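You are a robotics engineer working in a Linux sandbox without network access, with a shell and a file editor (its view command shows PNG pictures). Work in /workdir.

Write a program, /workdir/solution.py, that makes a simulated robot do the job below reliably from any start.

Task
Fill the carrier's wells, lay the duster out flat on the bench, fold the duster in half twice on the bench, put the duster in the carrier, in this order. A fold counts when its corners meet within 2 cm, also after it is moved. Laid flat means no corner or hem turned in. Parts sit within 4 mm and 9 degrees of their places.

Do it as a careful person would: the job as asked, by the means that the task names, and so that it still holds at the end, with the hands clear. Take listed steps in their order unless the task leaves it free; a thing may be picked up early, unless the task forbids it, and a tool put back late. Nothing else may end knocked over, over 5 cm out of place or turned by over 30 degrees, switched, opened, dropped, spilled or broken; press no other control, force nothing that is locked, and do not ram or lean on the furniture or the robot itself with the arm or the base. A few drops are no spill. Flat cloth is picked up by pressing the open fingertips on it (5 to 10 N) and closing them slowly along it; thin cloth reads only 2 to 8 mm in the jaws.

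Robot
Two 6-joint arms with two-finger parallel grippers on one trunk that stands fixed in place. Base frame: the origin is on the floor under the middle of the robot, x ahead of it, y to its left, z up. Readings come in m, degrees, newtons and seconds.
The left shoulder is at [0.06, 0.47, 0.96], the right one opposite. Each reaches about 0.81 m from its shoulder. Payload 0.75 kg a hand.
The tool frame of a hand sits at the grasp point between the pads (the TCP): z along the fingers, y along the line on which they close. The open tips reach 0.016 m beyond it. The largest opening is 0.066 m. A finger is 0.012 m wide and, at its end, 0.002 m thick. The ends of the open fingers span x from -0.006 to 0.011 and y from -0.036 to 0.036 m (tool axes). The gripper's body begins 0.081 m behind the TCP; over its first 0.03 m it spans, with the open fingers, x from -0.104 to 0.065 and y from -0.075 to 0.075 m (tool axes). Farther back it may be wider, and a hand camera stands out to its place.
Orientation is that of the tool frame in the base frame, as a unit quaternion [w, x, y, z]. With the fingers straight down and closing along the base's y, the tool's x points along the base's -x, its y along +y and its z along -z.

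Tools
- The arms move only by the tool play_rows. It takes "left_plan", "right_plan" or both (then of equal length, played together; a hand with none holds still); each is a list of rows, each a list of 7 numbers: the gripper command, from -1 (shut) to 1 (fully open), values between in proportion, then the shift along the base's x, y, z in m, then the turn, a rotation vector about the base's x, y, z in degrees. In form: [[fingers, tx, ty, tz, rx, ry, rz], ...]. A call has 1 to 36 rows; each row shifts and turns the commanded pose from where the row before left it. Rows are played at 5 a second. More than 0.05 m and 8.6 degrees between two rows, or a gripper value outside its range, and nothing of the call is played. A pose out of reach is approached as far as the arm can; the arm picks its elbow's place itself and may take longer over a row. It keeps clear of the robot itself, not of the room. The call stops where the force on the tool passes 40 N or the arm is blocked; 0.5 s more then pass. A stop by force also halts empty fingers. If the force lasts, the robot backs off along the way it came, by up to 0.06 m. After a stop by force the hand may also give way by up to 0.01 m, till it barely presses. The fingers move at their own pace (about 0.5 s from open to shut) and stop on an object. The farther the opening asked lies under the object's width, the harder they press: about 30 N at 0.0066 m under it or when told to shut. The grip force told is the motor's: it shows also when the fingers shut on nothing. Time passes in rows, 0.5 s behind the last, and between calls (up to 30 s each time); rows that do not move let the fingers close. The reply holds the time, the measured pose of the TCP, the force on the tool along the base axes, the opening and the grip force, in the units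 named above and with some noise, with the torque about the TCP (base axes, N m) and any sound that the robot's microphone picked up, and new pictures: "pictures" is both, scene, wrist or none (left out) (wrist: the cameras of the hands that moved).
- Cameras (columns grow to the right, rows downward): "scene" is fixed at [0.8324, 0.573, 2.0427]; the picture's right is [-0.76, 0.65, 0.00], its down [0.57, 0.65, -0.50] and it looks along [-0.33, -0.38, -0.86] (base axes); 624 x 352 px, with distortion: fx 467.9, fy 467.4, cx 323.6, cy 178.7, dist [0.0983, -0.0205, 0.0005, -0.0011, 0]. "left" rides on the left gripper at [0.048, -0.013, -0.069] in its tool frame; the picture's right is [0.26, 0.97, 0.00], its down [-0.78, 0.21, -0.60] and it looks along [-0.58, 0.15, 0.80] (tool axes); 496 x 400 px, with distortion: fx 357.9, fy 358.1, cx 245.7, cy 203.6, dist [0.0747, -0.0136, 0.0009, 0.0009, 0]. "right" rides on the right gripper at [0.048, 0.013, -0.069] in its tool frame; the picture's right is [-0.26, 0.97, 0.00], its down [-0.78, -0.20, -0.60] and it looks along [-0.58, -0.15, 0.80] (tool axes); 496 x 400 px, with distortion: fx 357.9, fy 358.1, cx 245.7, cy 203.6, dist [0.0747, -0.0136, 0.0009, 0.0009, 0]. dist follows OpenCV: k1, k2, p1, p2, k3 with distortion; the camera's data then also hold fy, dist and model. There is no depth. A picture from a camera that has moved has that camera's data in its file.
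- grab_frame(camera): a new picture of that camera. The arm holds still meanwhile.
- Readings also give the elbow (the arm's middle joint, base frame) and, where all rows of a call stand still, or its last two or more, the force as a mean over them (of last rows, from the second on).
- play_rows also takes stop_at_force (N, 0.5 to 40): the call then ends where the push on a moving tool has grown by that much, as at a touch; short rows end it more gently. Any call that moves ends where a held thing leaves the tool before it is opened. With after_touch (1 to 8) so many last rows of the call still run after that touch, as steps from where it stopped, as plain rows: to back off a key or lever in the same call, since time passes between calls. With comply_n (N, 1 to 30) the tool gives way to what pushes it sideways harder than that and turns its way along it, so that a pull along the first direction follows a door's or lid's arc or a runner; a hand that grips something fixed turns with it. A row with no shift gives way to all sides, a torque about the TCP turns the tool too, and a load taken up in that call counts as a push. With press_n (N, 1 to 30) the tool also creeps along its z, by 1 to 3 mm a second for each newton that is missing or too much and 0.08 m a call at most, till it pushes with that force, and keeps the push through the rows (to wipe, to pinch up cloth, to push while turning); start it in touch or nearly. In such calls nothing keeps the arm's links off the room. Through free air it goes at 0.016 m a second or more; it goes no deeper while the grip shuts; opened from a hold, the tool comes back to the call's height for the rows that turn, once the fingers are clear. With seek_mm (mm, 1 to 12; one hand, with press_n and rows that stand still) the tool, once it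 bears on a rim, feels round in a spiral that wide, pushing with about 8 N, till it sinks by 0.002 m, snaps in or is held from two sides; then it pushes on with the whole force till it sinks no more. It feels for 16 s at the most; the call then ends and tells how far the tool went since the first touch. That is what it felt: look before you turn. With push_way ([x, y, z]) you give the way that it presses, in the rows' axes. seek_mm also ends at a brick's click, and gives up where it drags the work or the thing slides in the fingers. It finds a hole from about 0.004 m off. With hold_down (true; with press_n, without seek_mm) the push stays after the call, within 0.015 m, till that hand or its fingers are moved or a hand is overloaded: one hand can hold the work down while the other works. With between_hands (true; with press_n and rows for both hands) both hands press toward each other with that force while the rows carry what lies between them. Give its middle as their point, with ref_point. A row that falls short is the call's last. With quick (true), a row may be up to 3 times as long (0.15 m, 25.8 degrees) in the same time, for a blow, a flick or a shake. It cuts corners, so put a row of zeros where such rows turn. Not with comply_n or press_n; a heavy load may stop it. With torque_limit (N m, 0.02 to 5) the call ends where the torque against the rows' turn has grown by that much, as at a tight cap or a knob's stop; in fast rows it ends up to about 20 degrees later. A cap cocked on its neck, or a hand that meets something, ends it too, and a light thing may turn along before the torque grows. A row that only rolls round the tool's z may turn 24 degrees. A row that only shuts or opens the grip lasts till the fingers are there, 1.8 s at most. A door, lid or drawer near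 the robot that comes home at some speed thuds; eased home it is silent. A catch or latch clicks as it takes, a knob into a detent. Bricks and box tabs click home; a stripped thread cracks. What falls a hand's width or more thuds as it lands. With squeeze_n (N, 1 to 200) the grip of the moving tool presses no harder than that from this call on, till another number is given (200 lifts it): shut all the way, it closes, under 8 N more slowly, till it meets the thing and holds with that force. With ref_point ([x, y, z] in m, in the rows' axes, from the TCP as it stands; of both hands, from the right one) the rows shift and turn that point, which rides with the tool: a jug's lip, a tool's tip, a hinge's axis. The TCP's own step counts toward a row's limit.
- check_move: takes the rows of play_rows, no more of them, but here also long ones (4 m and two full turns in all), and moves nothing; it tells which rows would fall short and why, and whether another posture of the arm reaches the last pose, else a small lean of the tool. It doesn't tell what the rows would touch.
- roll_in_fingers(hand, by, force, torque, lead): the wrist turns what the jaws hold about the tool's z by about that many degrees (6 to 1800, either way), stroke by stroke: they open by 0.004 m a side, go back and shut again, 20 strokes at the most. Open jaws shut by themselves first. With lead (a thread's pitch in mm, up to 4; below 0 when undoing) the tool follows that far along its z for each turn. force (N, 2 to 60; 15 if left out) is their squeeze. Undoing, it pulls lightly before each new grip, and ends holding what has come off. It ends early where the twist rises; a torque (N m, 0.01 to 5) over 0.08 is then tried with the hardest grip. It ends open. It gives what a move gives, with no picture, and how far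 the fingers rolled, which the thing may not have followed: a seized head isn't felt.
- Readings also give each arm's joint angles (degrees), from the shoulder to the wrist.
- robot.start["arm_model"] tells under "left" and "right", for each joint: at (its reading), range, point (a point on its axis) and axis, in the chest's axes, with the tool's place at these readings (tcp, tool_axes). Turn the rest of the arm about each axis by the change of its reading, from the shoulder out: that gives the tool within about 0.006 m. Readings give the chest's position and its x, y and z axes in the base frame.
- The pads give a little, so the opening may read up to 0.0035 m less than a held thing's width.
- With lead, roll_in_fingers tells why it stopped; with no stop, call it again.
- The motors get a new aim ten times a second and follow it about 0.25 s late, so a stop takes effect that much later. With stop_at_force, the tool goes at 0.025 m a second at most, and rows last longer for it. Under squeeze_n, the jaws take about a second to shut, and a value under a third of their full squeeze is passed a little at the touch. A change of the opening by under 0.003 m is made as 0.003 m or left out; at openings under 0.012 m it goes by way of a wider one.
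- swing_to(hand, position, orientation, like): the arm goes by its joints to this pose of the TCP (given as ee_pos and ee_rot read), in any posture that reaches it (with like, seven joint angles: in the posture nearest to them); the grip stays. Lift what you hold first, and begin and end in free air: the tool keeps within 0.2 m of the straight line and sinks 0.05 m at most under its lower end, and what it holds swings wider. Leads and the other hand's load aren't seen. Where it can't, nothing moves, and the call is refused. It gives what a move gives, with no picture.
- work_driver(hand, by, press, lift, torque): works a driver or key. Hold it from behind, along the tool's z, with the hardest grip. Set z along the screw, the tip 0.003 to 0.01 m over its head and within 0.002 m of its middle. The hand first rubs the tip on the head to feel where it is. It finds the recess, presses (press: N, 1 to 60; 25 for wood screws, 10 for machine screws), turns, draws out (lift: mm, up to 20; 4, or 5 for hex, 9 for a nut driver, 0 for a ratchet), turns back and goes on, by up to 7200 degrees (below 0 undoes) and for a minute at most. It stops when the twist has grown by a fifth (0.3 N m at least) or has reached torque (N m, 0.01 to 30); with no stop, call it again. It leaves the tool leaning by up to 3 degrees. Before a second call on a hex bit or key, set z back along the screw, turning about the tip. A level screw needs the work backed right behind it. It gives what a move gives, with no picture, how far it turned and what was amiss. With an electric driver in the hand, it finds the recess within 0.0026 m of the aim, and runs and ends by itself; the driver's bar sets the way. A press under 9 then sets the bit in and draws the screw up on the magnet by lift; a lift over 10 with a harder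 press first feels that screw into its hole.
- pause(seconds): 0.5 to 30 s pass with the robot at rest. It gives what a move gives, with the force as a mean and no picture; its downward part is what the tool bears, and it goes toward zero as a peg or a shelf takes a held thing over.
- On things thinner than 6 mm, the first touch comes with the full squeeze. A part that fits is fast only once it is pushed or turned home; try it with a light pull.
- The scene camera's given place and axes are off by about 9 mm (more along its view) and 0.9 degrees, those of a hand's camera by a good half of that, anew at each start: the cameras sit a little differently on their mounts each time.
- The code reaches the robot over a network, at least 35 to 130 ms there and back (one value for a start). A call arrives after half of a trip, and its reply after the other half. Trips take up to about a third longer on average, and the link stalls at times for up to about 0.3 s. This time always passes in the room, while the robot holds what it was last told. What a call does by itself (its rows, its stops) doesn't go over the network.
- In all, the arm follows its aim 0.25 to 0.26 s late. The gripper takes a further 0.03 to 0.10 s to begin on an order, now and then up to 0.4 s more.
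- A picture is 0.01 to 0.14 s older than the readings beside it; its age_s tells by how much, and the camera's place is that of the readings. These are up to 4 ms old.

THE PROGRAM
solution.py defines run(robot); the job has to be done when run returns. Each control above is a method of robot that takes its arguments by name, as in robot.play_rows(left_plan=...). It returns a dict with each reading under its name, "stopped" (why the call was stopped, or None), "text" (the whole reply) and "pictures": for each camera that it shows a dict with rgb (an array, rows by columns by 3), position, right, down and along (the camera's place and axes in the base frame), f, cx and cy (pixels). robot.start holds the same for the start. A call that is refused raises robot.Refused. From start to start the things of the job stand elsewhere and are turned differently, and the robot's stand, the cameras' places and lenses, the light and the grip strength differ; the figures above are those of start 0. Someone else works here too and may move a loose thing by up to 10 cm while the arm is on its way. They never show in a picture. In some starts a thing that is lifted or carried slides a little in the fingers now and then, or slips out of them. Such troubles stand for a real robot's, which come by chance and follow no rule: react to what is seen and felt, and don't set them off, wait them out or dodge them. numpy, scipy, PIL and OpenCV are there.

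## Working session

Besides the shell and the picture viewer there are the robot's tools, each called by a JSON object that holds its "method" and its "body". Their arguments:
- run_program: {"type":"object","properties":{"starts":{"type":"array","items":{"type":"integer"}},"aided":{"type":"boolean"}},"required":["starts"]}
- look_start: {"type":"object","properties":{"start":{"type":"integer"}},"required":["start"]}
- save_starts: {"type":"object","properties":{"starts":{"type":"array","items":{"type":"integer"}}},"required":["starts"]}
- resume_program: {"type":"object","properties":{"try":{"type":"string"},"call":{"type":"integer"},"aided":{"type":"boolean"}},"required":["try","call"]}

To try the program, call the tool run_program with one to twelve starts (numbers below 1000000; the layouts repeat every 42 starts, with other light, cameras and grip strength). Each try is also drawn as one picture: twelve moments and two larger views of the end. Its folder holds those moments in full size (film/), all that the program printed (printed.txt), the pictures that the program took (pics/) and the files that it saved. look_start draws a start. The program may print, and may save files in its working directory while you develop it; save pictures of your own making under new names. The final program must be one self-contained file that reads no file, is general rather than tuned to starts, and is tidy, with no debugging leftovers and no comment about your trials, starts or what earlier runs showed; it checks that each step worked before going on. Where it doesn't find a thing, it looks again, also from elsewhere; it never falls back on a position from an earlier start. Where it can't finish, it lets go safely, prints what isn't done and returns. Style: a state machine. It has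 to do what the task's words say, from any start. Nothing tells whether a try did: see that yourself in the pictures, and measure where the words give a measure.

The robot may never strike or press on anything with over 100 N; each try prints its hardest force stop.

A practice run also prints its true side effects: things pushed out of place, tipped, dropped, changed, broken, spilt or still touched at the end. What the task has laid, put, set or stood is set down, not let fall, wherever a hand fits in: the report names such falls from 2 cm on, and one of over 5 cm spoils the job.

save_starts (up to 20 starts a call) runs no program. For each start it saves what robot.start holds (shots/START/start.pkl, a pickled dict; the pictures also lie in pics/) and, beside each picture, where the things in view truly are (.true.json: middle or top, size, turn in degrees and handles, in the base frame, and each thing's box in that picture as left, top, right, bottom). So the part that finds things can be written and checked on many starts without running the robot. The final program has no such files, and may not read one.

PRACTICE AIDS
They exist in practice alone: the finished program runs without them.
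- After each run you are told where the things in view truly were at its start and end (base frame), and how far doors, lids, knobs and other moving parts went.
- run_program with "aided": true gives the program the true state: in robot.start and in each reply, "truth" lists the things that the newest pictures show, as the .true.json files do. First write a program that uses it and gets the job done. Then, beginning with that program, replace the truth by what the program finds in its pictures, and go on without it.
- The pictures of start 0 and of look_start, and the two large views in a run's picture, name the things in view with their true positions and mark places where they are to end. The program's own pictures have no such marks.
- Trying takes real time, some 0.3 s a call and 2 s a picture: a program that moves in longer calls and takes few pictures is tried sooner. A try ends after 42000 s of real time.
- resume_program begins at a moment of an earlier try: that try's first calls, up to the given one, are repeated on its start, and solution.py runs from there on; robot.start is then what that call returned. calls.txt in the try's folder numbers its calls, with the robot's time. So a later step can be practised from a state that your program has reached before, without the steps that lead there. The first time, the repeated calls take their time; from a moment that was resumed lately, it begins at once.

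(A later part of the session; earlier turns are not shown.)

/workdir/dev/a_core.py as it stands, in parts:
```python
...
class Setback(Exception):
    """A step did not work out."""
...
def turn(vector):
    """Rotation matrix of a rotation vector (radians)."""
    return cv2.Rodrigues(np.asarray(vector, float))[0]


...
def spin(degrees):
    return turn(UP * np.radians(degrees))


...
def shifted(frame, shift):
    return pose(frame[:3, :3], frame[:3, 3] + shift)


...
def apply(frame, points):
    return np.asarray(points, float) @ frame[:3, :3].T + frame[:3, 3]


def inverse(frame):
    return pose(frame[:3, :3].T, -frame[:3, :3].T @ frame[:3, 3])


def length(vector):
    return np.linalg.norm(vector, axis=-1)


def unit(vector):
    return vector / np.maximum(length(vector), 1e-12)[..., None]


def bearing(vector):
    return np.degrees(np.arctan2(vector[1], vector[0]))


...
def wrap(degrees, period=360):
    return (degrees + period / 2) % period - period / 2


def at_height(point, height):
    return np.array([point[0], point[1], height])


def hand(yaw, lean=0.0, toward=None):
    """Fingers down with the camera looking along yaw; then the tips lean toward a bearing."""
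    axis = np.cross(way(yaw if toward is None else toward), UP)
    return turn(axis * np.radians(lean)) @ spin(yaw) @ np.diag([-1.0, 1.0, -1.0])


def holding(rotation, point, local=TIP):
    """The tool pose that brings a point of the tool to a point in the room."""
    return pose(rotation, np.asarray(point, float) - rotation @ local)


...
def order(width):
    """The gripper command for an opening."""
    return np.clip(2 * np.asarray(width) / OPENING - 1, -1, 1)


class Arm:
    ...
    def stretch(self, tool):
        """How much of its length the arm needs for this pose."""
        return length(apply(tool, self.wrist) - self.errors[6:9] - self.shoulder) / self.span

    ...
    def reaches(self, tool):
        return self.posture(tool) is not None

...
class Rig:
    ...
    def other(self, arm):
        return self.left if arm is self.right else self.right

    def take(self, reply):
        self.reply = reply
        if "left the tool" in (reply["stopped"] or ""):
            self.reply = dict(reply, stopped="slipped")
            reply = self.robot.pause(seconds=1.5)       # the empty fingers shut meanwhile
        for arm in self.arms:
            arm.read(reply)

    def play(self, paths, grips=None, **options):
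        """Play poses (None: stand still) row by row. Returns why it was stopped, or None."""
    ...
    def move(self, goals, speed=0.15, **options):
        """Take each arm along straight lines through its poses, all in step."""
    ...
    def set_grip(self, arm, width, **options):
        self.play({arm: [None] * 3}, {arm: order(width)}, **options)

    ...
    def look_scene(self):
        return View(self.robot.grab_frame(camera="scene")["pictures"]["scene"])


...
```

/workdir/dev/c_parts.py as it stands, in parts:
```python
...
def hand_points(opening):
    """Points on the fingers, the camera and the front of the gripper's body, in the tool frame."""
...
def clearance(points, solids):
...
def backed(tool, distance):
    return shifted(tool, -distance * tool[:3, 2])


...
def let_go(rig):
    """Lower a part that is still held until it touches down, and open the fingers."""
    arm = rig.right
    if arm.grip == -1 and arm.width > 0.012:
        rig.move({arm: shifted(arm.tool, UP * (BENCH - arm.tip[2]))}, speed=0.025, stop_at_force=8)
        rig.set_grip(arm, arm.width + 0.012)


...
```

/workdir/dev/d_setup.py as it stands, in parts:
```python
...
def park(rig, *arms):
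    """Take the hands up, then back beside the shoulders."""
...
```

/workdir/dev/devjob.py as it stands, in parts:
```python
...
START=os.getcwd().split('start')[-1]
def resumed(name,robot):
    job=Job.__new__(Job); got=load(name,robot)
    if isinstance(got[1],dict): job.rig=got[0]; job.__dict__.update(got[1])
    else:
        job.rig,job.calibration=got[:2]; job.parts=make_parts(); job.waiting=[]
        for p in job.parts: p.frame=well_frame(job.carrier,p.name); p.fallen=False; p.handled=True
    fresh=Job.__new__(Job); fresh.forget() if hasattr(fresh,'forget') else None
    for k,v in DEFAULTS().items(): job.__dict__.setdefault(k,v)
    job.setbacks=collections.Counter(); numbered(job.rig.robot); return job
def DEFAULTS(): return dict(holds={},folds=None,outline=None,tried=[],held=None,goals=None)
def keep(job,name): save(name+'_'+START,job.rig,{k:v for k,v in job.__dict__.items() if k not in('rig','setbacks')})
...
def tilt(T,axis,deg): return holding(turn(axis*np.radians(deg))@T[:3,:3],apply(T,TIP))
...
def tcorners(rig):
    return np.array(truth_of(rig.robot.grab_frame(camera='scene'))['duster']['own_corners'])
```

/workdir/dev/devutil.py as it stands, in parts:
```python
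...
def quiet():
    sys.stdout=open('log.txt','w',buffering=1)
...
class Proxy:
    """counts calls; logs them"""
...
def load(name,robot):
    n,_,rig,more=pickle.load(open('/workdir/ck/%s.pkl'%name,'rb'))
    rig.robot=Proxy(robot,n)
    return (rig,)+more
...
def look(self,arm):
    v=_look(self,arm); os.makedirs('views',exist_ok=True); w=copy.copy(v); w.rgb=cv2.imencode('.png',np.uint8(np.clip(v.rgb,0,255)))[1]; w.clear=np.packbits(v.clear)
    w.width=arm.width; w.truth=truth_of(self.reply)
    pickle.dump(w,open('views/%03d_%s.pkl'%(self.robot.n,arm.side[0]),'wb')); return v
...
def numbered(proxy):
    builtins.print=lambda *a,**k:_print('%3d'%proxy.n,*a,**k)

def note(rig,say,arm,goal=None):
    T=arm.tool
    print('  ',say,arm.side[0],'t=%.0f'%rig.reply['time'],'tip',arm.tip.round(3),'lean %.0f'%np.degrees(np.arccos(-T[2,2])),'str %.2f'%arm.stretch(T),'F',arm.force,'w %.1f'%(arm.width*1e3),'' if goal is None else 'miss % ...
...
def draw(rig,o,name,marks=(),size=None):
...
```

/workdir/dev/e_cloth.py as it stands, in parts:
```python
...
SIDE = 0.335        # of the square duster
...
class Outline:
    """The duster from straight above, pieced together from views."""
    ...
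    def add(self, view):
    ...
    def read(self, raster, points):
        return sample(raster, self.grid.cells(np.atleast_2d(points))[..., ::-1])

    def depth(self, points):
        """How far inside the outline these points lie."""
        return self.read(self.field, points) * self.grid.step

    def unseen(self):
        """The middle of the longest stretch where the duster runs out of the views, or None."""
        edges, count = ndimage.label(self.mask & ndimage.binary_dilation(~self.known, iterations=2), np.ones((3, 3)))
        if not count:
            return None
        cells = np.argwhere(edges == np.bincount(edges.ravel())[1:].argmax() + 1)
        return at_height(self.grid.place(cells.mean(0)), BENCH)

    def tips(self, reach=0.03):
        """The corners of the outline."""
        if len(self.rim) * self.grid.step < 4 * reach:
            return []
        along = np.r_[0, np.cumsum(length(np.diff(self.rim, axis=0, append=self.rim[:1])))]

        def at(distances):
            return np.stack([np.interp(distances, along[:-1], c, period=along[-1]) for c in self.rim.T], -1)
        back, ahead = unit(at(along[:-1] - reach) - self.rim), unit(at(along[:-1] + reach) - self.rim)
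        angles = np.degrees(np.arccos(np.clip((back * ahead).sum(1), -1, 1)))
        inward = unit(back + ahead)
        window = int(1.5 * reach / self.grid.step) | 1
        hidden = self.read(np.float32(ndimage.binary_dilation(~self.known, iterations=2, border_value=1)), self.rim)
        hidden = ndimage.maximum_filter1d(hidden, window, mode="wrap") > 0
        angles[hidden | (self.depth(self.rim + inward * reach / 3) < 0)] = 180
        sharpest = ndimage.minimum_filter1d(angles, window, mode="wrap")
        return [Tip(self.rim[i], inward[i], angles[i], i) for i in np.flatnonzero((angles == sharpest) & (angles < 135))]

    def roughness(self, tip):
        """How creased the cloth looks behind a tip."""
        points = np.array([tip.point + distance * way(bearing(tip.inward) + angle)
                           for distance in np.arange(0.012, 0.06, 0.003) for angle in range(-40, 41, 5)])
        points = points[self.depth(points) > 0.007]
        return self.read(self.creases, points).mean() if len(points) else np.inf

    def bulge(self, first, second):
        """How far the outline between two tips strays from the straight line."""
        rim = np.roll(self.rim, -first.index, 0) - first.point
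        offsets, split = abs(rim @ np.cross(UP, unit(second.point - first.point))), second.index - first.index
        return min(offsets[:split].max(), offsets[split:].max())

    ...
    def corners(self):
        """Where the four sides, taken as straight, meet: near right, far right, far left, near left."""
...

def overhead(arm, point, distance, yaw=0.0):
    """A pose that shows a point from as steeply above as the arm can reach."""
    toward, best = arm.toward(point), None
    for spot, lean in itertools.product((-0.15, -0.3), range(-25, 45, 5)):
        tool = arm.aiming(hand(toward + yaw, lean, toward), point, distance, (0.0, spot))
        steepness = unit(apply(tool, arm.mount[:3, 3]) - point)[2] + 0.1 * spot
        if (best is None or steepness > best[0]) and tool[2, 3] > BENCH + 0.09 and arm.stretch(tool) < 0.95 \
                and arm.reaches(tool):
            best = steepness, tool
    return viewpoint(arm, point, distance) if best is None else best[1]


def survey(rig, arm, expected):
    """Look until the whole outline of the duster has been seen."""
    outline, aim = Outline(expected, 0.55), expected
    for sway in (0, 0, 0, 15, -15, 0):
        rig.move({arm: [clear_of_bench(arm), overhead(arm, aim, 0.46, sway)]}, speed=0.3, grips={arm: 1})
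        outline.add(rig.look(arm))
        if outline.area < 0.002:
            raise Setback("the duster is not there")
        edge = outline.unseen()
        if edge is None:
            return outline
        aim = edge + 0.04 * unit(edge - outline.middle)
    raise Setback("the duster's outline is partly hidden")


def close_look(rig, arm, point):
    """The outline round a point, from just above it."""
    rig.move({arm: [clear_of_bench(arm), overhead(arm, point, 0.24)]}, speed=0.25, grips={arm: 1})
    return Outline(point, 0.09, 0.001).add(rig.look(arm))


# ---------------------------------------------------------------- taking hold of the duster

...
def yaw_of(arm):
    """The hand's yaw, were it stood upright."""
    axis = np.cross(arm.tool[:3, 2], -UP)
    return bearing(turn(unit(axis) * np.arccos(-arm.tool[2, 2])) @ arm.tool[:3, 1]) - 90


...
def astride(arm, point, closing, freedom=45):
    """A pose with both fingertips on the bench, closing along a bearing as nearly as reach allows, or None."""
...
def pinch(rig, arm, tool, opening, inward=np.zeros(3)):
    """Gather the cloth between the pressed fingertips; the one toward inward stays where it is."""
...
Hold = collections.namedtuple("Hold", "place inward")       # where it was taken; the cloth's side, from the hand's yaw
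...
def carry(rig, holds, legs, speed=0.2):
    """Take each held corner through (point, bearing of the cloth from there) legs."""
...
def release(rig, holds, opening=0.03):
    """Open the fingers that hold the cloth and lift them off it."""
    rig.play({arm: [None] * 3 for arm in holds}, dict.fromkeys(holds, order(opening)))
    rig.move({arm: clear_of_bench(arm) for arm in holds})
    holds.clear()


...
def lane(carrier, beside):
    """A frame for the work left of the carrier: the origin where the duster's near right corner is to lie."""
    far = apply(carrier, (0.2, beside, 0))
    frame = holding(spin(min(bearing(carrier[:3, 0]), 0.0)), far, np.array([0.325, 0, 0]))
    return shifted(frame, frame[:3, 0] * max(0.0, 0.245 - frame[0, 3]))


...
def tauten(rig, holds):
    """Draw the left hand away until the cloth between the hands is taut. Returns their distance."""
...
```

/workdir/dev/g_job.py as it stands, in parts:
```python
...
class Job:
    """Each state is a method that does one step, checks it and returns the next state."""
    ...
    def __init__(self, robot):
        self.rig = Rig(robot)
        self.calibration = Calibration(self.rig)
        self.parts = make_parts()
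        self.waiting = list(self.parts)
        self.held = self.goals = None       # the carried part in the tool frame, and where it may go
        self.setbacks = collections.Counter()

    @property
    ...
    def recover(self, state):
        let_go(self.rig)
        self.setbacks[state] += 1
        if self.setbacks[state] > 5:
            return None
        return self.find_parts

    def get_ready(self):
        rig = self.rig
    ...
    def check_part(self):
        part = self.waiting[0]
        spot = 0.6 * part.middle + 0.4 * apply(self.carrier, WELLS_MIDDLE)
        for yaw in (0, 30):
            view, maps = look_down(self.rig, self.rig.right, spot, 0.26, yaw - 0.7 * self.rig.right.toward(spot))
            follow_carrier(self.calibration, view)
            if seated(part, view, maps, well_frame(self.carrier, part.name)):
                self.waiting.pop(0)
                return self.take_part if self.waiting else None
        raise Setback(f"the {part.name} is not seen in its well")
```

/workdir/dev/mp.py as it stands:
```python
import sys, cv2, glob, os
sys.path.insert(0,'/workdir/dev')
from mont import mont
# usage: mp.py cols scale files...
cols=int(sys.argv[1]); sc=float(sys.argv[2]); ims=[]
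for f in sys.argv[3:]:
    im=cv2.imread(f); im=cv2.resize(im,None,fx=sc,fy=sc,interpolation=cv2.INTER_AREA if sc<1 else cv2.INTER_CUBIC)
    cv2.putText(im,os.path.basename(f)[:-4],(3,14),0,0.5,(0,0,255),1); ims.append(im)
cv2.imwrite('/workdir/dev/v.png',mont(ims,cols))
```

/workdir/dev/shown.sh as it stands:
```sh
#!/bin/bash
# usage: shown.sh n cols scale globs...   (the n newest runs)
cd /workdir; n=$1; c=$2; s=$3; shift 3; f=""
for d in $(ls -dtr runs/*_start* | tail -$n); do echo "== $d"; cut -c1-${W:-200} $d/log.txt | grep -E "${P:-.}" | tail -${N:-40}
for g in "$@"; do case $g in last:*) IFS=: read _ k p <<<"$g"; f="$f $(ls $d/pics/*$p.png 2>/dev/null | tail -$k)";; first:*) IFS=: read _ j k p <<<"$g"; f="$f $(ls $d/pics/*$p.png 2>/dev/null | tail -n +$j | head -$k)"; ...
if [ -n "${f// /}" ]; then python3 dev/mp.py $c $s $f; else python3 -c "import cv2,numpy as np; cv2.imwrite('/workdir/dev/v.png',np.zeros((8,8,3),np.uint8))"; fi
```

View /workdir/dev/v.png

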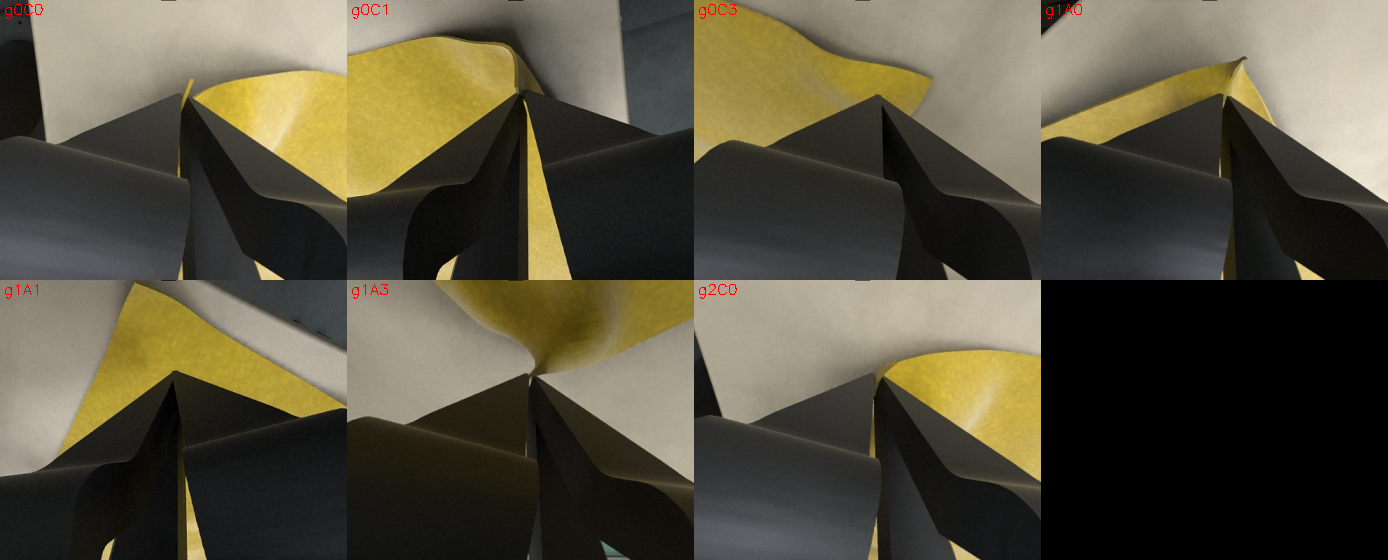

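```bash
cd /workdir/dev; cat > x_modes.py <<'EOF'
from devjob import *
import e_cloth
def take_mode(rig,arm,tip,other,modes):
    for k,(mode,d,e) in enumerate(modes):
        o=close_look(rig,arm,tip.point+0.02*tip.inward)
        near=[t for t in o.tips() if length(t.point-tip.point)<0.05]
        if not near: raise Setback('tip lost')
        tip=min(near,key=lambda t:length(t.point-tip.point)+t.angle/2000); p,u=tip.point,tip.inward
        s=np.sign(np.cross(u,other-p)[2]); b=way(bearing(u)+s*min(tip.angle,100)/2); a=way(bearing(b)-s*90); inw=np.zeros(3)
        if mode=='A': w=e; T=astride(arm,p+d*u,bearing(u)+90)
        if mode=='C': w=d+0.008; inw=a; T=astride(arm,p+e*b+(d-w/2)*a,bearing(a),15)
        if mode=='D': w=d+0.008; inw=u; T=astride(arm,p+(d-w/2)*u,bearing(u),15)
        if T is None: print('unreachable',mode); continue
        if mode!='A': T=tilt(T,np.cross(inw,UP),4)
        draw(rig,o,'%s%d'%(mode,d*1e3),apply(T,[TIP+[0,w/2,0],TIP-[0,w/2,0]]),size=200)
        pinch(rig,arm,T,w,inw); hold=Hold(arm.tip,wrap(bearing(u if mode!='C' else a+b)-yaw_of(arm)))
        rig.move({arm:shifted(arm.tool,UP*0.03)},speed=0.08); c=tcorners(rig); i=np.argmin(length(c-arm.tip))
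        print('RESULT',arm.side[0],mode,d,e,'corner',i,'angle %.0f'%tip.angle,'w %.1f'%(arm.width*1e3),'abz',(np.array([a,b,UP])@(c[i]-arm.tip)*1e3).round())
        if arm.width>0.0009: return hold,mode
    raise Setback('no hold')
def hem2(rig,holds,kinds,frame,span,legs,y0,speed=0.2):
    h=bearing(frame[:3,0])
    carry(rig,holds,{arm:[(apply(frame,(x,y0+y,z)),h+side*(45 if kinds[arm]=='C' else an)) for x,z,an in legs] for arm,y,side in ((rig.right,0,1),(rig.left,span,-1))},speed)
def cycle(job,modes,tag):
    rig=job.rig; L,R=rig.left,rig.right; F=lane(job.carrier,0.265); o=job.outline; holds=job.holds; kinds={}
    T=o.tips(); q=o.corners(); a,b=[min(T,key=lambda t:length(t.point-q[i])+t.angle/2000) for i in (0,3)]
    park(rig,L)
    holds[R],kinds[R]=take_mode(rig,R,a,b.point,modes); holds[L],kinds[L]=take_mode(rig,L,b,a.point,modes)
    carry(rig,holds,{arm:[(arm.tip+UP*0.1,yaw_of(arm)+h.inward)] for arm,h in holds.items()})
    hem2(rig,holds,kinds,F,0.23,[(0.08,0.37,90)],0.02); span=tauten(rig,holds)
    hem2(rig,holds,kinds,F,span,[(-0.065,0.36,110),(-0.065,0.27,110)],0.02)
    hem2(rig,holds,kinds,F,span,[(0.045,0.26,125),(0.155,0.19,125),(0.245,0.09,125),(0.315,0.02,125)],0.02)
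    release(rig,holds); park(rig,R)
    o=job.outline=survey(rig,L,apply(F,(SIDE/2,SIDE/2,0))); q=o.corners(); draw(rig,o,tag,q)
    print('RESULT laid span %.3f area %.4f'%(span,o.area),(length(q-np.roll(q,1,0))*1e3).round(),(o.depth(q)*1e3).round(),(apply(inverse(F),q)[:,:2].ravel()*1e3).round())
e_cloth.ONE_LAYER=0.0008
EOF
cat > ../solution.py <<'EOF'
import sys; sys.path.insert(0,'/workdir/dev')
from x_modes import *
def run(robot):
    quiet(); job=resumed('laid_13',robot)
    for k in range(4):
        cycle(job,[('C',0.028,0.018)]*2+[('C',0.036,0.022)]*2,'c%d'%k); keep(job,'cyc%d'%k)
EOF
```

```text
(no output)
```

{"method": "resume_program", "body": {"try": "074_start13", "call": 243, "aided": true}}

```text
start 13: the program ran to its end; ended at 655 s after 155 calls; force stops 0; side effects: none; picture: runs/075_start13/film.png
truly, at the start (base frame, m): screen spray middle [0.601, -0.429, 0.796], turned -87.0 degrees; contact cleaner middle [0.593, -0.299, 0.791], turned -87.0 degrees; dusting brush middle [0.585, -0.174, 0.784], turned -87.0 degrees; heat paste middle [0.605, -0.494, 0.767], turned -87.0 degrees; solder dispenser middle [0.597, -0.364, 0.775], turned -87.0 degrees; fuse pack middle [0.589, -0.234, 0.77], turned -87.0 degrees; duster middle [0.482, 0.097, 0.761], its own corners [[0.456, 0.102, 0.741], [0.404, 0.032, 0.761], [0.609, 0.074, 0.741], [0.515, 0.204, 0.742]], 24% lying open; bench top [0.582, -0.272, 0.74], turned -88.0 degrees; carrier top [0.395, -0.292, 0.744], turned -88.0 degrees; house-call carrier middle [0.397, -0.357, 0.757], turned -88.0 degrees; long steel tray middle [0.595, -0.334, 0.746], turned -87.0 degrees
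truly, at the end (base frame, m): screen spray middle [0.473, -0.434, 0.796], turned -135.0 degrees; contact cleaner middle [0.475, -0.498, 0.791], turned -103.0 degrees; dusting brush middle [0.404, -0.436, 0.784], turned -144.0 degrees; heat paste middle [0.407, -0.499, 0.767], turned 175.0 degrees; solder dispenser middle [0.335, -0.439, 0.775], turned -95.0 degrees; fuse pack middle [0.336, -0.502, 0.77], turned -88.0 degrees; duster middle [0.423, 0.086, 0.741], its own corners [[0.258, 0.26, 0.741], [0.254, -0.071, 0.741], [0.586, -0.085, 0.741], [0.596, 0.248, 0.741]], 100% lying open; bench top [0.582, -0.272, 0.74], turned -88.0 degrees; carrier top [0.396, -0.292, 0.744], turned -88.0 degrees; house-call carrier middle [0.398, -0.357, 0.757], turned -88.0 degrees; folded blue t-shirt middle [0.484, -0.759, 0.769], turned -87.0 degrees; folded blue t-shirt middle [0.491, -0.766, 0.749], turned -90.0 degrees; long steel tray middle [0.595, -0.334, 0.746], turned -86.0 degrees
281 CHECKPOINT cyc0_13 try 075_start13 call 281
320 CHECKPOINT cyc1_13 try 075_start13 call 320
358 CHECKPOINT cyc2_13 try 075_start13 call 358
398 CHECKPOINT cyc3_13 try 075_start13 call 398
```

```bash
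cd /workdir; P='RESULT|TRUE|STOP' N=90 dev/shown.sh 1 4 0.75 'top_*.png'
```

```text
== runs/075_start13
253 RESULT r C 0.028 0.018 corner 1 angle 90 w 1.9 abz [-14.   1.  13.]
262 RESULT l C 0.028 0.018 corner 0 angle 81 w 1.8 abz [  9. -22.  15.]
281    TRUE open 0.88 top 0.762 pairs(01 12 23 30 02 13) [311. 270. 333. 232. 392. 423.] z [6. 8. 3. 3.]
281 RESULT laid span 0.291 area 0.0976 [327. 303. 334. 290.] [ -3.  -5. -11.  -3.] [ 15.  58. 313.   6. 358. 337.  72. 380.]
291 RESULT r C 0.028 0.018 corner 2 angle 87 w 1.8 abz [-13.  -9.   7.]
300 RESULT l C 0.028 0.018 corner 3 angle 86 w 1.8 abz [-12. -10.  18.]
320    TRUE open 1.0 top 0.749 pairs(01 12 23 30 02 13) [325. 333. 331. 336. 467. 470.] z [1. 2. 1. 2.]
320 RESULT laid span 0.309 area 0.1107 [329. 332. 334. 335.] [-6. -4. -5. -6.] [-10.  12. 321.   4. 332. 337.  -3. 342.]
330 RESULT r C 0.028 0.018 corner 1 angle 96 w 2.2 abz [-15.  -5.  14.]
339 RESULT l C 0.028 0.018 corner 0 angle 98 w 1.9 abz [-11. -21.   5.]
358    TRUE open 1.0 top 0.753 pairs(01 12 23 30 02 13) [327. 328. 334. 338. 474. 464.] z [ 1. 13.  1.  1.]
358 RESULT laid span 0.295 area 0.1114 [334. 333. 333. 334.] [-6. -5. -1. -3.] [ -6.  -9. 327.  -4. 323. 329. -11. 325.]
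368 RESULT r C 0.028 0.018 corner 2 angle 100 w 1.9 abz [-15.  -9.  16.]
377 RESULT l C 0.028 0.018 corner 3 angle 90 w 1.9 abz [-11. -16.   6.]
398    TRUE open 1.0 top 0.749 pairs(01 12 23 30 02 13) [331. 332. 333. 338. 476. 468.] z [1. 1. 1. 1.]
398 RESULT laid span 0.310 area 0.1111 [333. 332. 334. 334.] [-10.  -3.  -3.  -2.] [-15.   8. 317.  -1. 326. 333.  -8. 341.]
```

View /workdir/dev/v.png

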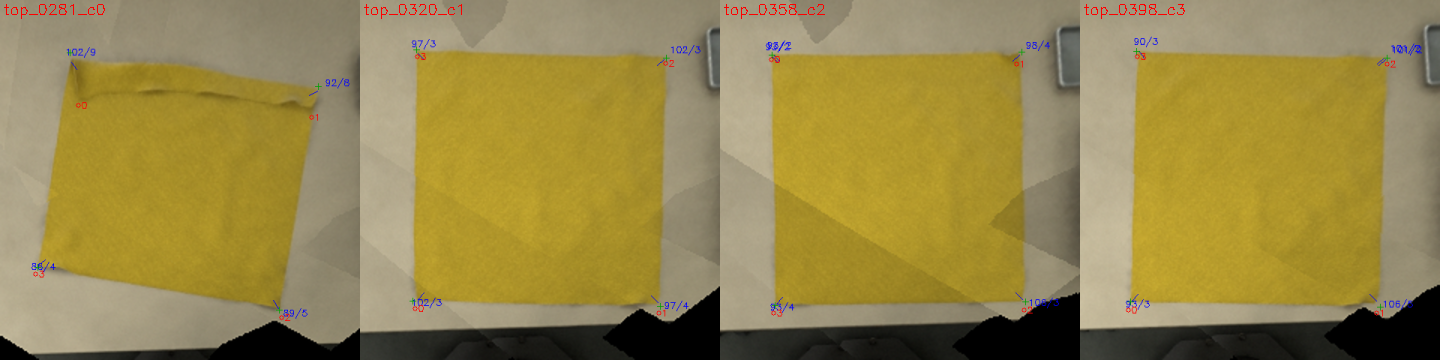

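```bash
cd /workdir/dev; cp e_cloth.py old/e_cloth_v2.py; python3 - <<'EOF'
s=open('e_cloth.py').read()
a=s.index('def overhead(')
s=s[:a].rstrip()+'''

    def folds(self):
        """0, 1 or 2 where this is the outline of the duster flat, or neatly folded so often; else None."""
        if self.area < SIDE ** 2 / 5:
            return None
        corners = self.corners()
        sides = length(corners - np.roll(corners, -1, 0))
        strays = self.depth(np.linspace(corners, np.roll(corners, -1, 0), 40)[2:-2])
        print('   SHAPE area %.4f sides' % self.area, (sides * 1e3).round(), 'corners', (self.depth(corners) * 1e3).round(), 'strays', (strays.min(0) * 1e3).round(), (strays.max(0) * 1e3).round(), 'at', corners[0, :2])  # DEV
        if self.depth(corners).min() < -0.012 or abs(strays).max() > 0.011:
            return None
        for folds, shares, most in ((0, (1, 1), 0.012), (1, (0.5, 1), 0.009), (2, (0.5, 0.5), 0.009)):
            excess = sides - SIDE * np.tile(shares, 2)
            if excess.min() > -0.014 and excess.max() < most:
                return folds
        return None


'''+s[a:]
a=s.index('# ---------------------------------------------------------------- taking hold of the duster')
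s=s[:a]+'''def find_duster(rig, carrier, expected):
    """The duster's outline: looked for where it is expected, then from the scene camera, then along the bench."""
    park(rig, rig.right)
    outline = None if expected is None else survey(rig, rig.left, expected)
    if outline is None:
        park(rig, rig.left)
        rough = Outline(carrier[:3, 3], 0.9, 0.004).add(rig.look_scene())
        spots = [rough.middle] if rough.area > 0.005 else []
        for spot in spots + list(apply(carrier, [(0.05, 0.4, 0), (0.05, 0.1, 0), (0.3, 0.4, 0), (0.05, 0.65, 0)])):
            outline = outline or survey(rig, rig.left, spot)
    if outline is None:
        raise Setback("the duster is not found")
    return outline


# ---------------------------------------------------------------- taking hold of the duster

DOWN = [0, 0, -1]
GAPE, BITE = 0.036, 0.028       # opening for pinching a hem, and how far the inner fingertip stands inside it
ONE_LAYER, TWO_LAYERS = 0.0008, 0.0026      # least openings of fingers that hold so much cloth

Hold = collections.namedtuple("Hold", "tool hem")       # where it was taken; the hem's bearing from the hand's yaw


def yaw_of(arm):
    """The hand's yaw, were it stood upright."""
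    axis = np.cross(arm.tool[:3, 2], -UP)
    return bearing(turn(unit(axis) * np.arccos(-arm.tool[2, 2])) @ arm.tool[:3, 1]) - 90


def easiest(arm, tools):
    """The first pose well within reach, else the least stretched one within reach at all, else None."""
    return next((tool for tool in sorted(tools, key=lambda tool: max(arm.stretch(tool), 0.93)) if arm.reaches(tool)), None)


def aloft(arm, point, yaw):
    """A pose with the fingertips at a point in the air, leaning as far as the reach needs, or None."""
    leans = np.r_[np.arange(0, 43 + 400 * np.clip(point[2] - BENCH - 0.02, 0, 0.1), 2.5), -10, -20, -30]
    return easiest(arm, [holding(hand(yaw, lean, arm.toward(point)), point) for lean in leans])


def clear_of_bench(arm, height=0.12):
    raised = aloft(arm, at_height(arm.tip, BENCH + height), yaw_of(arm)) if arm.tip[2] < BENCH + height else arm.tool
    return backed(arm.tool, height) if raised is None else raised


def over_hem(arm, point, inward, solids, freedom=30):
    """A pose with one fingertip on the cloth and the other on the bench beside the hem, or None."""
    toward, tools = arm.toward(point), []
    for change, lean in itertools.product(sorted(range(-freedom, freedom + 1, 10), key=abs), (*range(0, 46, 5), -15)):
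        closing = way(bearing(inward) + change)
        rotation = turn(np.cross(closing, UP) * np.radians(4)) @ hand(toward + wrap(bearing(closing) + 90 - toward, 180), lean)
        tool = holding(rotation, point + (BITE - GAPE / 2) * closing)
        if arm.stretch(tool) < 0.965 and clearance(apply(shifted(tool, UP * 0.016), hand_points(GAPE)), solids) > 0.002:
            tools.append(tool)
    return easiest(arm, tools)


def over_corner(arm, tip, other, solids):
    """A pose for pinching a tip by the hem that runs toward another point, with the ways into and along it."""
    side = np.sign(np.cross(tip.inward, other - tip.point)[2]) or 1.0
    along = way(bearing(tip.inward) + side * min(tip.angle, 100) / 2)
    inward = side * np.cross(along, UP)
    return over_hem(arm, tip.point + 0.018 * along, inward, solids), inward, along


def press_on(rig, arm, tool, opening, force):
    """Bring the open fingertips down to a pose and press them on what lies there."""
    if tool is None:
        raise Setback("a place on the duster is out of reach")
    rig.move({arm: [shifted(tool, UP * 0.08), shifted(tool, UP * 0.045)]}, grips={arm: order(opening)}, squeeze_n=200)
    rig.move({arm: shifted(tool, UP * 0.025)}, speed=0.08)
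    rig.move({arm: shifted(tool, UP * 0.009)}, speed=0.06)
    if length(gap(arm.tool, shifted(tool, UP * 0.009))[3:]) > 0.012:
        raise Setback("the hand did not get to the duster")
    rig.play({arm: [None] * 6}, press_n=force, push_way=DOWN)


def pinch(rig, arm, tool, inward, opening=GAPE):
    """Gather the cloth between the pressed fingertips, toward the inner one, and lift it a little."""
    press_on(rig, arm, tool, opening, 7)
    closing = unit(at_height(tool[:3, 1], 0)) * np.sign(tool[:3, 1] @ inward)
    widths = np.r_[np.arange(opening - 0.005, 0.006, -0.005), 0, 0]
    steps = -np.diff(np.r_[opening + 0.006, np.maximum(widths, 0.004)]) / 2
    rows = [[float(order(width)), *map(float, step * closing), 0, 0, 0] for width, step in zip(widths, steps)]
    rig.take(rig.robot.play_rows(**{arm.side + "_plan": rows}, press_n=7, push_way=DOWN))
    arm.grip = -1.0
    if rig.reply["stopped"]:
        rig.set_grip(arm, 0)
    rig.move({arm: shifted(arm.tool, UP * 0.025)}, speed=0.08)
    note(rig, 'PINCH', arm)  # DEV


def take_corner(rig, holds, arm, tip, other, solids):
    """Look at a tip closely and pinch it by the hem that runs toward another point."""
    for _ in range(3):
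        outline = close_look(rig, arm, tip.point + 0.02 * tip.inward)
        near = [seen for seen in outline.tips() if length(seen.point - tip.point) < 0.05]
        if not near:
            draw(rig, outline, 'lost')  # DEV
            raise Setback("the duster's corner is no longer where it was seen")
        tip = min(near, key=lambda seen: length(seen.point - tip.point) + seen.angle / 2000)
        tool, inward, along = over_corner(arm, tip, other, solids)
        draw(rig, outline, 'tip', [] if tool is None else apply(tool, [TIP + [0, s * GAPE / 2, 0] for s in (1, -1)]))  # DEV
        pinch(rig, arm, tool, inward)
        if arm.width > ONE_LAYER:
            holds[arm] = Hold(arm.tool, wrap(bearing(along) - yaw_of(arm)))
            return
    raise Setback("the fingers got no hold of the duster")


def carry(rig, goals, speed=0.2):
    """Take the hands that hold the duster through their poses, and make sure that it came along."""
    if any(tool is None for tools in goals.values() for tool in tools):
        raise Setback("a place is out of reach")
    rig.move(goals, speed)
    for arm, tools in goals.items():
        note(rig, 'carried', arm, tools[-1])  # DEV
        if arm.width < ONE_LAYER:
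            raise Setback("the duster slipped out of the fingers")
        if length(gap(arm.tool, tools[-1])[3:]) > 0.04:
            raise Setback("a hand that carries the duster was held up")


def release(rig, holds, outward=np.zeros(3), opening=0.036):
    """Open the fingers that hold the cloth, stroke its hem outward with them and lift them off."""
    rig.play({arm: [None] * 3 for arm in holds}, dict.fromkeys(holds, order(opening)))
    ends = {arm: aloft(arm, arm.tip + outward, yaw_of(arm)) for arm in holds}
    rig.move({arm: arm.tool if end is None else end for arm, end in ends.items()}, speed=0.08)
    rig.move({arm: clear_of_bench(arm) for arm in holds}, grips=dict.fromkeys(holds, 1.0))
    holds.clear()


# ---------------------------------------------------------------- laying the duster out

HAND_OVER = np.array([0.04, 0.27, 0.0])     # a spot beside the carrier that both hands reach


def lane(carrier, least_x, least_y):
    """A frame for the work left of the carrier, its origin where the duster's near right corner is to lie."""
    frame = holding(spin(min(bearing(carrier[:3, 0]), 0.0)), apply(carrier, (0.21, 0.225, 0)), np.array([SIDE, 0, 0]))
    return shifted(frame, frame[:3, :2] @ np.maximum([least_x, least_y] - frame[:2, 3], 0))


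def choose_tips(rig, outline, carrier, tried, solids):
    """The tips most like the ends of one hem, for the right hand and the left, and which to pull into reach first."""
    def doubt(tip):
        return (abs(tip.angle - 88) / 15 + min(outline.roughness(tip), 40) / 12
                + sum(length(tip.point - point) < 0.035 for point in tried))

    def takes(arm, tip, other):
        return tip.point[0] > 0.235 and over_corner(arm, tip, other.point, solids)[0] is not None

    tips = [tip for tip in outline.tips() if apply(inverse(carrier), tip.point)[0] > -0.142]
    doubts, choices = [doubt(tip) for tip in tips], []
    for (first, one), (second, two) in itertools.permutations(zip(tips, doubts), 2):
        across = second.point - first.point
        cost = (one + two + 40 * outline.bulge(first, second) + 0.5 * (1 - unit(across)[1])
                + max(3 * (SIDE - length(across)), 40 * (length(across) - SIDE - 0.01)))
        if length(across) > 0.2 and unit(across)[1] > 0.3 and takes(rig.right, first, second) and takes(rig.left, second, first):
            choices.append((cost, first, second, None))
        elif length(first.point - apply(carrier, HAND_OVER)) > 0.07 and takes(rig.left, first, second):
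            choices.append((cost + 1.0, first, second, first))
        elif takes(rig.right, first, second) and takes(rig.left, second, first):
            choices.append((cost + 1.0, first, second, second))
    for c in sorted(choices, key=lambda choice: choice[0])[:3]: print('   CHOICE %.1f: %d %d pull %s' % (c[0], c[1].angle, c[2].angle, c[3] and int(c[3].angle)))  # DEV
    return min(choices, key=lambda choice: choice[0], default=(np.inf, None, None, None))


def pull_corner(rig, holds, tip, other, goal, hem, solids):
    """Pull a tip low over the bench to a goal, and leave its hem pointing along a bearing."""
    arm = rig.left
    take_corner(rig, holds, arm, tip, other, solids)
    points = at_height(goal + 0.3 * (arm.tip - goal), BENCH + 0.03), at_height(goal, BENCH + 0.016)
    carry(rig, {arm: [aloft(arm, point, hem - holds[arm].hem) for point in points]})
    release(rig, holds, 0.025 * way(hem - 90 * np.sign(np.cross(tip.inward, other - tip.point)[2])))


def fetch(rig, holds, outline, goal, solids):
    """Take the duster by a bunch from its middle, wherever it lies, and trail it out round a goal."""
    spots = outline.grid.points(BENCH)[::5, ::5][outline.mask[::5, ::5]]
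    for spot, arm in itertools.product(spots[np.argsort(-outline.depth(spots))], rig.arms):
        tool = aloft(arm, spot, arm.toward(spot))
        if tool is not None and spot[0] > 0.26 and clearance(apply(shifted(tool, UP * 0.016), hand_points(OPENING)), solids) > 0.002:
            break
    else:
        raise Setback("the duster is out of reach")
    park(rig, rig.other(arm))
    pinch(rig, arm, tool, np.zeros(3), OPENING)
    holds[arm] = Hold(arm.tool, 0.0)
    carry(rig, {arm: [clear_of_bench(arm, 0.25)]})
    trail_out(rig, holds, arm, goal)


def trail_out(rig, holds, arm, goal):
    """Lay the duster that hangs from one hand down round a goal."""
    ahead = way(rig.right.toward(goal))
    points = [goal + distance * ahead + UP * height for distance, height in ((0.03, 0.34), (0.02, 0.16), (-0.08, 0.025))]
    carry(rig, {arm: [aloft(arm, point, yaw_of(arm)) for point in points]})
    release(rig, holds)


def carry_hem(rig, holds, frame, span, legs, speed=0.2):
    """Both hands carry a hem along the frame through (x, height) legs."""
    heading = bearing(frame[:3, 0])
    carry(rig, {arm: [aloft(arm, apply(frame, (x, 0.016 + y, z)), heading + side * 90 - holds[arm].hem) for x, z in legs]
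                for arm, y, side in ((rig.right, 0.0, 1), (rig.left, span, -1))}, speed)


def tauten(rig):
    """Draw the left hand away until the cloth between the hands is taut. Returns their distance."""
    left, right = rig.left, rig.right
    away, pulls = unit(at_height(left.tip - right.tip, 0)), []
    while length(left.tip - right.tip) < 1.3 * SIDE:
        before = length(left.tip - right.tip)
        rig.move({left: shifted(left.tool, away * 0.014)}, speed=0.08)
        pulls.append((right.force - left.force) @ away / 2)
        if min(left.width, right.width) < ONE_LAYER:
            raise Setback("the duster slipped out of the fingers")
        if length(left.tip - right.tip) - before < 0.007 or pulls[-1] - pulls[0] > 3:
            break
    print('   SPAN %.3f' % length(left.tip - right.tip), np.round(pulls, 1))  # DEV
    return length(left.tip - right.tip) - 0.004


def hang_up(rig, holds, frame, carrier, first, second, solids):
    """Take the duster by two tips and let it hang taut before the bench's edge. Returns the hands' distance."""
    park(rig, rig.left)
    take_corner(rig, holds, rig.right, first, second.point, solids)
    take_corner(rig, holds, rig.left, second, first.point, solids)
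    span = np.clip(length(rig.left.tip - rig.right.tip) - 0.03, 0.2, 0.26)
    carry(rig, {arm: [clear_of_bench(arm)] for arm in holds})
    carry_hem(rig, holds, frame, span, [(0.07, 0.37)])
    span = tauten(rig)
    before = apply(inverse(frame) @ carrier, [(-0.185, 0.25, 0), (-0.185, 0.55, 0)])[:, 0].min()
    carry_hem(rig, holds, frame, span, [(before, 0.37), (before, 0.28)])
    return span


def lay_flat(rig, holds, frame, span, solids):
    """Draw the hanging duster over the bench's edge and on along the bench until it lies."""
    arm, yaw = rig.right, bearing(frame[:3, 0]) + 90 - holds[rig.right].hem
    ends = itertools.product(np.arange(0.33, 0.2, -0.005), np.arange(0.02, 0.066, 0.005))
    for reach, height in sorted(ends, key=lambda end: end[1] - 0.8 * end[0] + 3 * max(0.0, 0.315 - end[0])):
        last = aloft(arm, apply(frame, (reach, 0.016, height)), yaw)
        if last is not None and arm.stretch(last) < 0.96 and clearance(apply(last, hand_points(GAPE)), solids) > 0.003:
            break
    print('   release at %.3f %.3f' % (reach, height))  # DEV
    carry_hem(rig, holds, frame, span, [(0.045, 0.26), (0.155, 0.19), (0.25, 0.09), (reach, height)])
    release(rig, holds, 0.035 * frame[:3, 0])


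# ---------------------------------------------------------------- folding the duster

def lower_hem(rig, arm, expected, inward):
    """How far inward of its expected place the hem that lies on the bench is seen, from the hand above it."""
    outline = Outline(expected, 0.09, 0.001).add(rig.look(arm))
    points = [outline.edge(expected + offset * np.cross(UP, inward), inward) for offset in np.arange(-0.05, 0.051, 0.004)]
    offsets = [(point - expected) @ inward for point in points if point is not None]
    draw(rig, outline, 'hem', [expected] + [p for p in points if p is not None]); print('   HEM', arm.side, len(offsets), np.median(offsets) if offsets else None)  # DEV
    return np.median(offsets) if len(offsets) > 2 else None


def fold_hanging(rig, holds, frame, span):
    """Lay the hanging duster's lower half on the bench and bring the held hem back onto the other."""
    carry_hem(rig, holds, frame, span, [(0.02, 0.27), (0.13, 0.22), (0.225, 0.16)])
    carry_hem(rig, holds, frame, span, [(0.2, 0.135), (0.13, 0.115), (0.065, 0.07)], speed=0.12)
    hem = lower_hem(rig, rig.right, apply(frame, (0, 0.07, 0)), frame[:3, 0])
    if hem is None:
        raise Setback("the duster's lower hem is not seen")
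    carry_hem(rig, holds, frame, span, [(hem + 0.04, 0.045), (hem + 0.014, 0.018)], speed=0.06)
    release(rig, holds, -0.03 * frame[:3, 0])


def fold_strip(rig, holds, corners, solids):
    """With the left hand, draw the strip toward the carrier and bring its right end onto its left end."""
    arm = rig.left
    right, left = (near + 0.42 * (far - near) for near, far in (corners[[0, 1]], corners[[3, 2]]))
    along = unit(left - right)
    right = close_look(rig, arm, right).edge(right, along)
    if right is None:
        raise Setback("the strip's end is no longer where it was seen")
    pinch(rig, arm, over_hem(arm, right, along, solids, 0), along)
    holds[arm], yaw, whole = Hold(arm.tool, 0.0), yaw_of(arm), length(left - right)
    if arm.width < TWO_LAYERS:
        raise Setback("the fingers did not get both layers")

    def poses(end, legs):
        return [holding(hand(yaw, -lean, bearing(along)), end - distance * along + UP * height) for distance, height, lean in legs]

    pull = np.clip((left[1] + right[1]) / 2 - 0.105, 0.0, 0.2)
    carry(rig, {arm: poses(left, [(whole - 0.01, 0.05, 0), (whole + pull - 0.025, 0.07, 15)])}, speed=0.1)
    left = left - pull * along
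    carry(rig, {arm: poses(left, [(whole - 0.05, 0.07, 35), (whole - 0.09, 0.08, 50), (whole - 0.17, 0.08, 45),
                                  (0.08, 0.064, 35), (0.045, 0.05, 30)])}, speed=0.1)
    hem = lower_hem(rig, arm, left, -along)
    if hem is None:
        raise Setback("the strip's other end is not seen")
    left = left - hem * along
    carry(rig, {arm: poses(left, [(0.008, 0.018, 30)])}, speed=0.05)
    rig.set_grip(arm, 0.02)
    holds.clear()
    rig.move({arm: poses(left, [(-0.02, 0.04, 30), (-0.02, 0.1, 10)])}, speed=0.08)
'''
s=s.replace('''    """Look until the whole outline of the duster has been seen."""''','''    """Look until the whole outline of the duster has been seen. Returns None if it is not there."""''')
s=s.replace('''            raise Setback("the duster is not there")
        edge = outline.unseen()
        if edge is None:
            return outline
        aim = edge + 0.04 * unit(edge - outline.middle)
    raise Setback("the duster's outline is partly hidden")''','''            return None
        edge = outline.unseen()
        if edge is None:
            break
        aim = edge + 0.04 * unit(edge - outline.middle)
    return outline''')
s=s.replace('''        angles[hidden | (self.depth(self.rim + inward * reach / 3) < 0)] = 180
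''','''        angles[hidden | (self.depth(self.rim + inward * reach / 3) < 0)] = 180
        angles += np.linspace(0, 1e-3, len(angles))     # breaks ties
''')
open('e_cloth.py','w').write(s)

s=open('g_job.py').read()
s=s.replace('''        self.setbacks = collections.Counter()
''','''        self.outline = self.expected = None     # the duster as last seen, and where to look for it next
        self.folds = None       # as last seen, since it lay flat; None: it has to be laid out
        self.holds, self.tried = {}, []         # the hands on the duster; where tips have been taken before
        self.setbacks = collections.Counter()
''')
s=s.replace('''        let_go(self.rig)
        self.setbacks[state] += 1
        if self.setbacks[state] > 5:
            return None
        return self.find_parts
''','''        let_go(self.rig)
        self.put_duster_down()
        self.setbacks[state] += 1
        if self.setbacks[state] > 5:
            return None
        return self.find_parts if self.waiting else self.inspect_duster
''')
s=s.replace("return self.take_part if self.waiting else None","return self.take_part if self.waiting else self.inspect_duster")
s+='''
    # -------- the duster

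    def put_duster_down(self):
        """Whatever still holds the duster lays it down: where it was taken if that is near, else in the open."""
        rig, holds = self.rig, self.holds
        for arm in [arm for arm in holds if arm.width < ONE_LAYER]:
            release(rig, {arm: holds.pop(arm)})
            park(rig, arm)
        if len(holds) == 1 and next(iter(holds)).tip[2] > BENCH + 0.15:
            trail_out(rig, holds, next(iter(holds)), apply(self.carrier, HAND_OVER + (0.04, 0.08, 0)))
        elif holds:
            tools = {arm: hold.tool if length(gap(arm.tool, hold.tool)[3:]) < 0.15 else arm.tool for arm, hold in holds.items()}
            rig.move({arm: shifted(tool, UP * (BENCH + 0.014 - apply(tool, hand_points(GAPE))[:, 2].min()))
                      for arm, tool in tools.items()}, speed=0.1)
            release(rig, holds)

    def inspect_duster(self):
        """See how the duster lies, and go on with the step that it is ready for."""
        self.outline = find_duster(self.rig, self.carrier, self.expected)
        self.expected, folds = self.outline.middle, self.outline.folds()
        draw(self.rig, self.outline, str(folds))  # DEV
        self.folds = folds if not folds or self.folds is not None and folds <= self.folds + 1 else None
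        checkpoint(self)  # DEV
        return {None: self.open_duster, 0: self.fold_first, 1: self.fold_second, 2: self.stow_duster}[self.folds]

    def open_duster(self):
        rig, carrier, solids = self.rig, self.carrier, self.solids(None)
        cost, first, second, pulled = choose_tips(rig, self.outline, carrier, self.tried[-4:], solids)
        spot = apply(carrier, HAND_OVER)
        if cost > 11:
            self.expected = spot + (0.04, 0.08, 0)
            fetch(rig, self.holds, self.outline, self.expected, solids)
        elif pulled is first:
            self.tried.append(first.point)
            pull_corner(rig, self.holds, first, second.point, spot, rig.right.toward(spot), solids)
            self.expected = (self.expected + spot) / 2
        elif pulled is second:
            self.tried.append(second.point)
            pull_corner(rig, self.holds, second, first.point, first.point + 0.28 * way(70), -110, solids)
        else:
            self.tried += [first.point, second.point]
            frame = lane(carrier, 0.25, -0.05)
            self.expected = apply(frame, (SIDE / 2, SIDE / 2, 0))
            lay_flat(rig, self.holds, frame, hang_up(rig, self.holds, frame, carrier, first, second, solids), solids)
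        return self.inspect_duster

    def fold_first(self):
        frame, tips = lane(self.carrier, 0.28, 0.01), self.outline.tips()
        near = [min(tips, key=lambda tip: length(tip.point - corner)) for corner in self.outline.corners()[[0, 3]]]
        span = hang_up(self.rig, self.holds, frame, self.carrier, *near, self.solids(None))
        self.expected = apply(frame, (SIDE / 4, SIDE / 2, 0))
        fold_hanging(self.rig, self.holds, frame, span)
        return self.inspect_duster

    def fold_second(self):
        fold_strip(self.rig, self.holds, self.outline.corners(), self.solids(None))
        return self.inspect_duster

    def stow_duster(self):
        return None
'''
open('g_job.py','w').write(s)
s=open('devjob.py').read()
s=s.replace("outline=None,tried=[]","outline=None,expected=None,tried=[]").replace("    fresh=Job.__new__(Job); fresh.forget() if hasattr(fresh,'forget') else None\n","")
s+='''
def checkpoint(job):
    rig=job.rig; rob=rig.robot; rep=rig.reply; rig.robot=None; rig.reply={k:v for k,v in rep.items() if k!='pictures'}
    d={k:v for k,v in job.__dict__.items() if k not in('rig','setbacks')}; job.calibration.sightings=[]
    os.makedirs('ck',exist_ok=True); pickle.dump((rig,d),__import__('gzip').open('ck/%d.pkl.gz'%rob.n,'wb',1)); rig.robot=rob; rig.reply=rep
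    print('STATE folds',job.folds,'t=%.0f'%rep['time'])
builtins.checkpoint=checkpoint
def again(run,call,robot):
    """the job as it was after an inspection; returns it and its next state"""
    job=Job.__new__(Job); job.rig,d=pickle.load(__import__('gzip').open('/workdir/runs/%s/ck/%d.pkl.gz'%(run,call))); job.__dict__.update(d)
    for k,v in DEFAULTS().items(): job.__dict__.setdefault(k,v)
    job.rig.robot=Proxy(robot,call); job.setbacks=collections.Counter(); numbered(job.rig.robot)
    return job,{None:job.open_duster,0:job.fold_first,1:job.fold_second,2:job.stow_duster}[job.folds]
'''
open('devjob.py','w').write(s)
EOF
python3 -c "import devjob"
cat > ../solution.py <<'EOF'
import sys; sys.path.insert(0,'/workdir/dev')
from devjob import *
def run(robot):
    quiet(); job=resumed({'0':'filledb_0'}.get(START,'filled_'+START),robot); job.patience=7; job.run(job.inspect_duster)
EOF
cp ../solution.py sol_cloth.py
```

```text
(no output)
```

{"method": "resume_program", "body": {"try": "065_start13", "call": 188, "aided": true}}

```text
start 13: the program ran to its end; ended at 582 s after 164 calls; force stops 1, the hardest at 43 N; side effects: none; picture: runs/076_start13/film.png
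truly, at the start (base frame, m): screen spray middle [0.601, -0.429, 0.796], turned -87.0 degrees; contact cleaner middle [0.593, -0.299, 0.791], turned -87.0 degrees; dusting brush middle [0.585, -0.174, 0.784], turned -87.0 degrees; heat paste middle [0.605, -0.494, 0.767], turned -87.0 degrees; solder dispenser middle [0.597, -0.364, 0.775], turned -87.0 degrees; fuse pack middle [0.589, -0.234, 0.77], turned -87.0 degrees; duster middle [0.482, 0.097, 0.761], its own corners [[0.456, 0.102, 0.741], [0.404, 0.032, 0.761], [0.609, 0.074, 0.741], [0.515, 0.204, 0.742]], 24% lying open; bench top [0.582, -0.272, 0.74], turned -88.0 degrees; carrier top [0.395, -0.292, 0.744], turned -88.0 degrees; house-call carrier middle [0.397, -0.357, 0.757], turned -88.0 degrees; long steel tray middle [0.595, -0.334, 0.746], turned -87.0 degrees
truly, at the end (base frame, m): screen spray middle [0.473, -0.434, 0.796], turned -135.0 degrees; contact cleaner middle [0.475, -0.498, 0.791], turned -103.0 degrees; dusting brush middle [0.404, -0.436, 0.784], turned -144.0 degrees; heat paste middle [0.407, -0.499, 0.767], turned 175.0 degrees; solder dispenser middle [0.335, -0.439, 0.775], turned -95.0 degrees; fuse pack middle [0.336, -0.502, 0.77], turned -88.0 degrees; duster middle [0.482, 0.144, 0.745], its own corners [[0.358, 0.168, 0.741], [0.592, 0.292, 0.772], [0.567, -0.02, 0.743], [0.336, 0.014, 0.754]], 69% lying open; bench top [0.582, -0.272, 0.74], turned -88.0 degrees; carrier top [0.396, -0.292, 0.744], turned -88.0 degrees; blue plug middle [0.29, 0.505, 0.746], turned -88.0 degrees; blue lead middle [0.421, 0.507, 0.743]; white plug middle [0.285, 0.56, 0.746], turned -88.0 degrees; white lead middle [0.419, 0.562, 0.743]; blue plug middle [0.552, 0.513, 0.746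], turned -88.0 degrees; white plug middle [0.553, 0.568, 0.746], turned -88.0 degrees; yellow plug middle [0.292, 0.615, 0.746], turned -88.0 degrees
```

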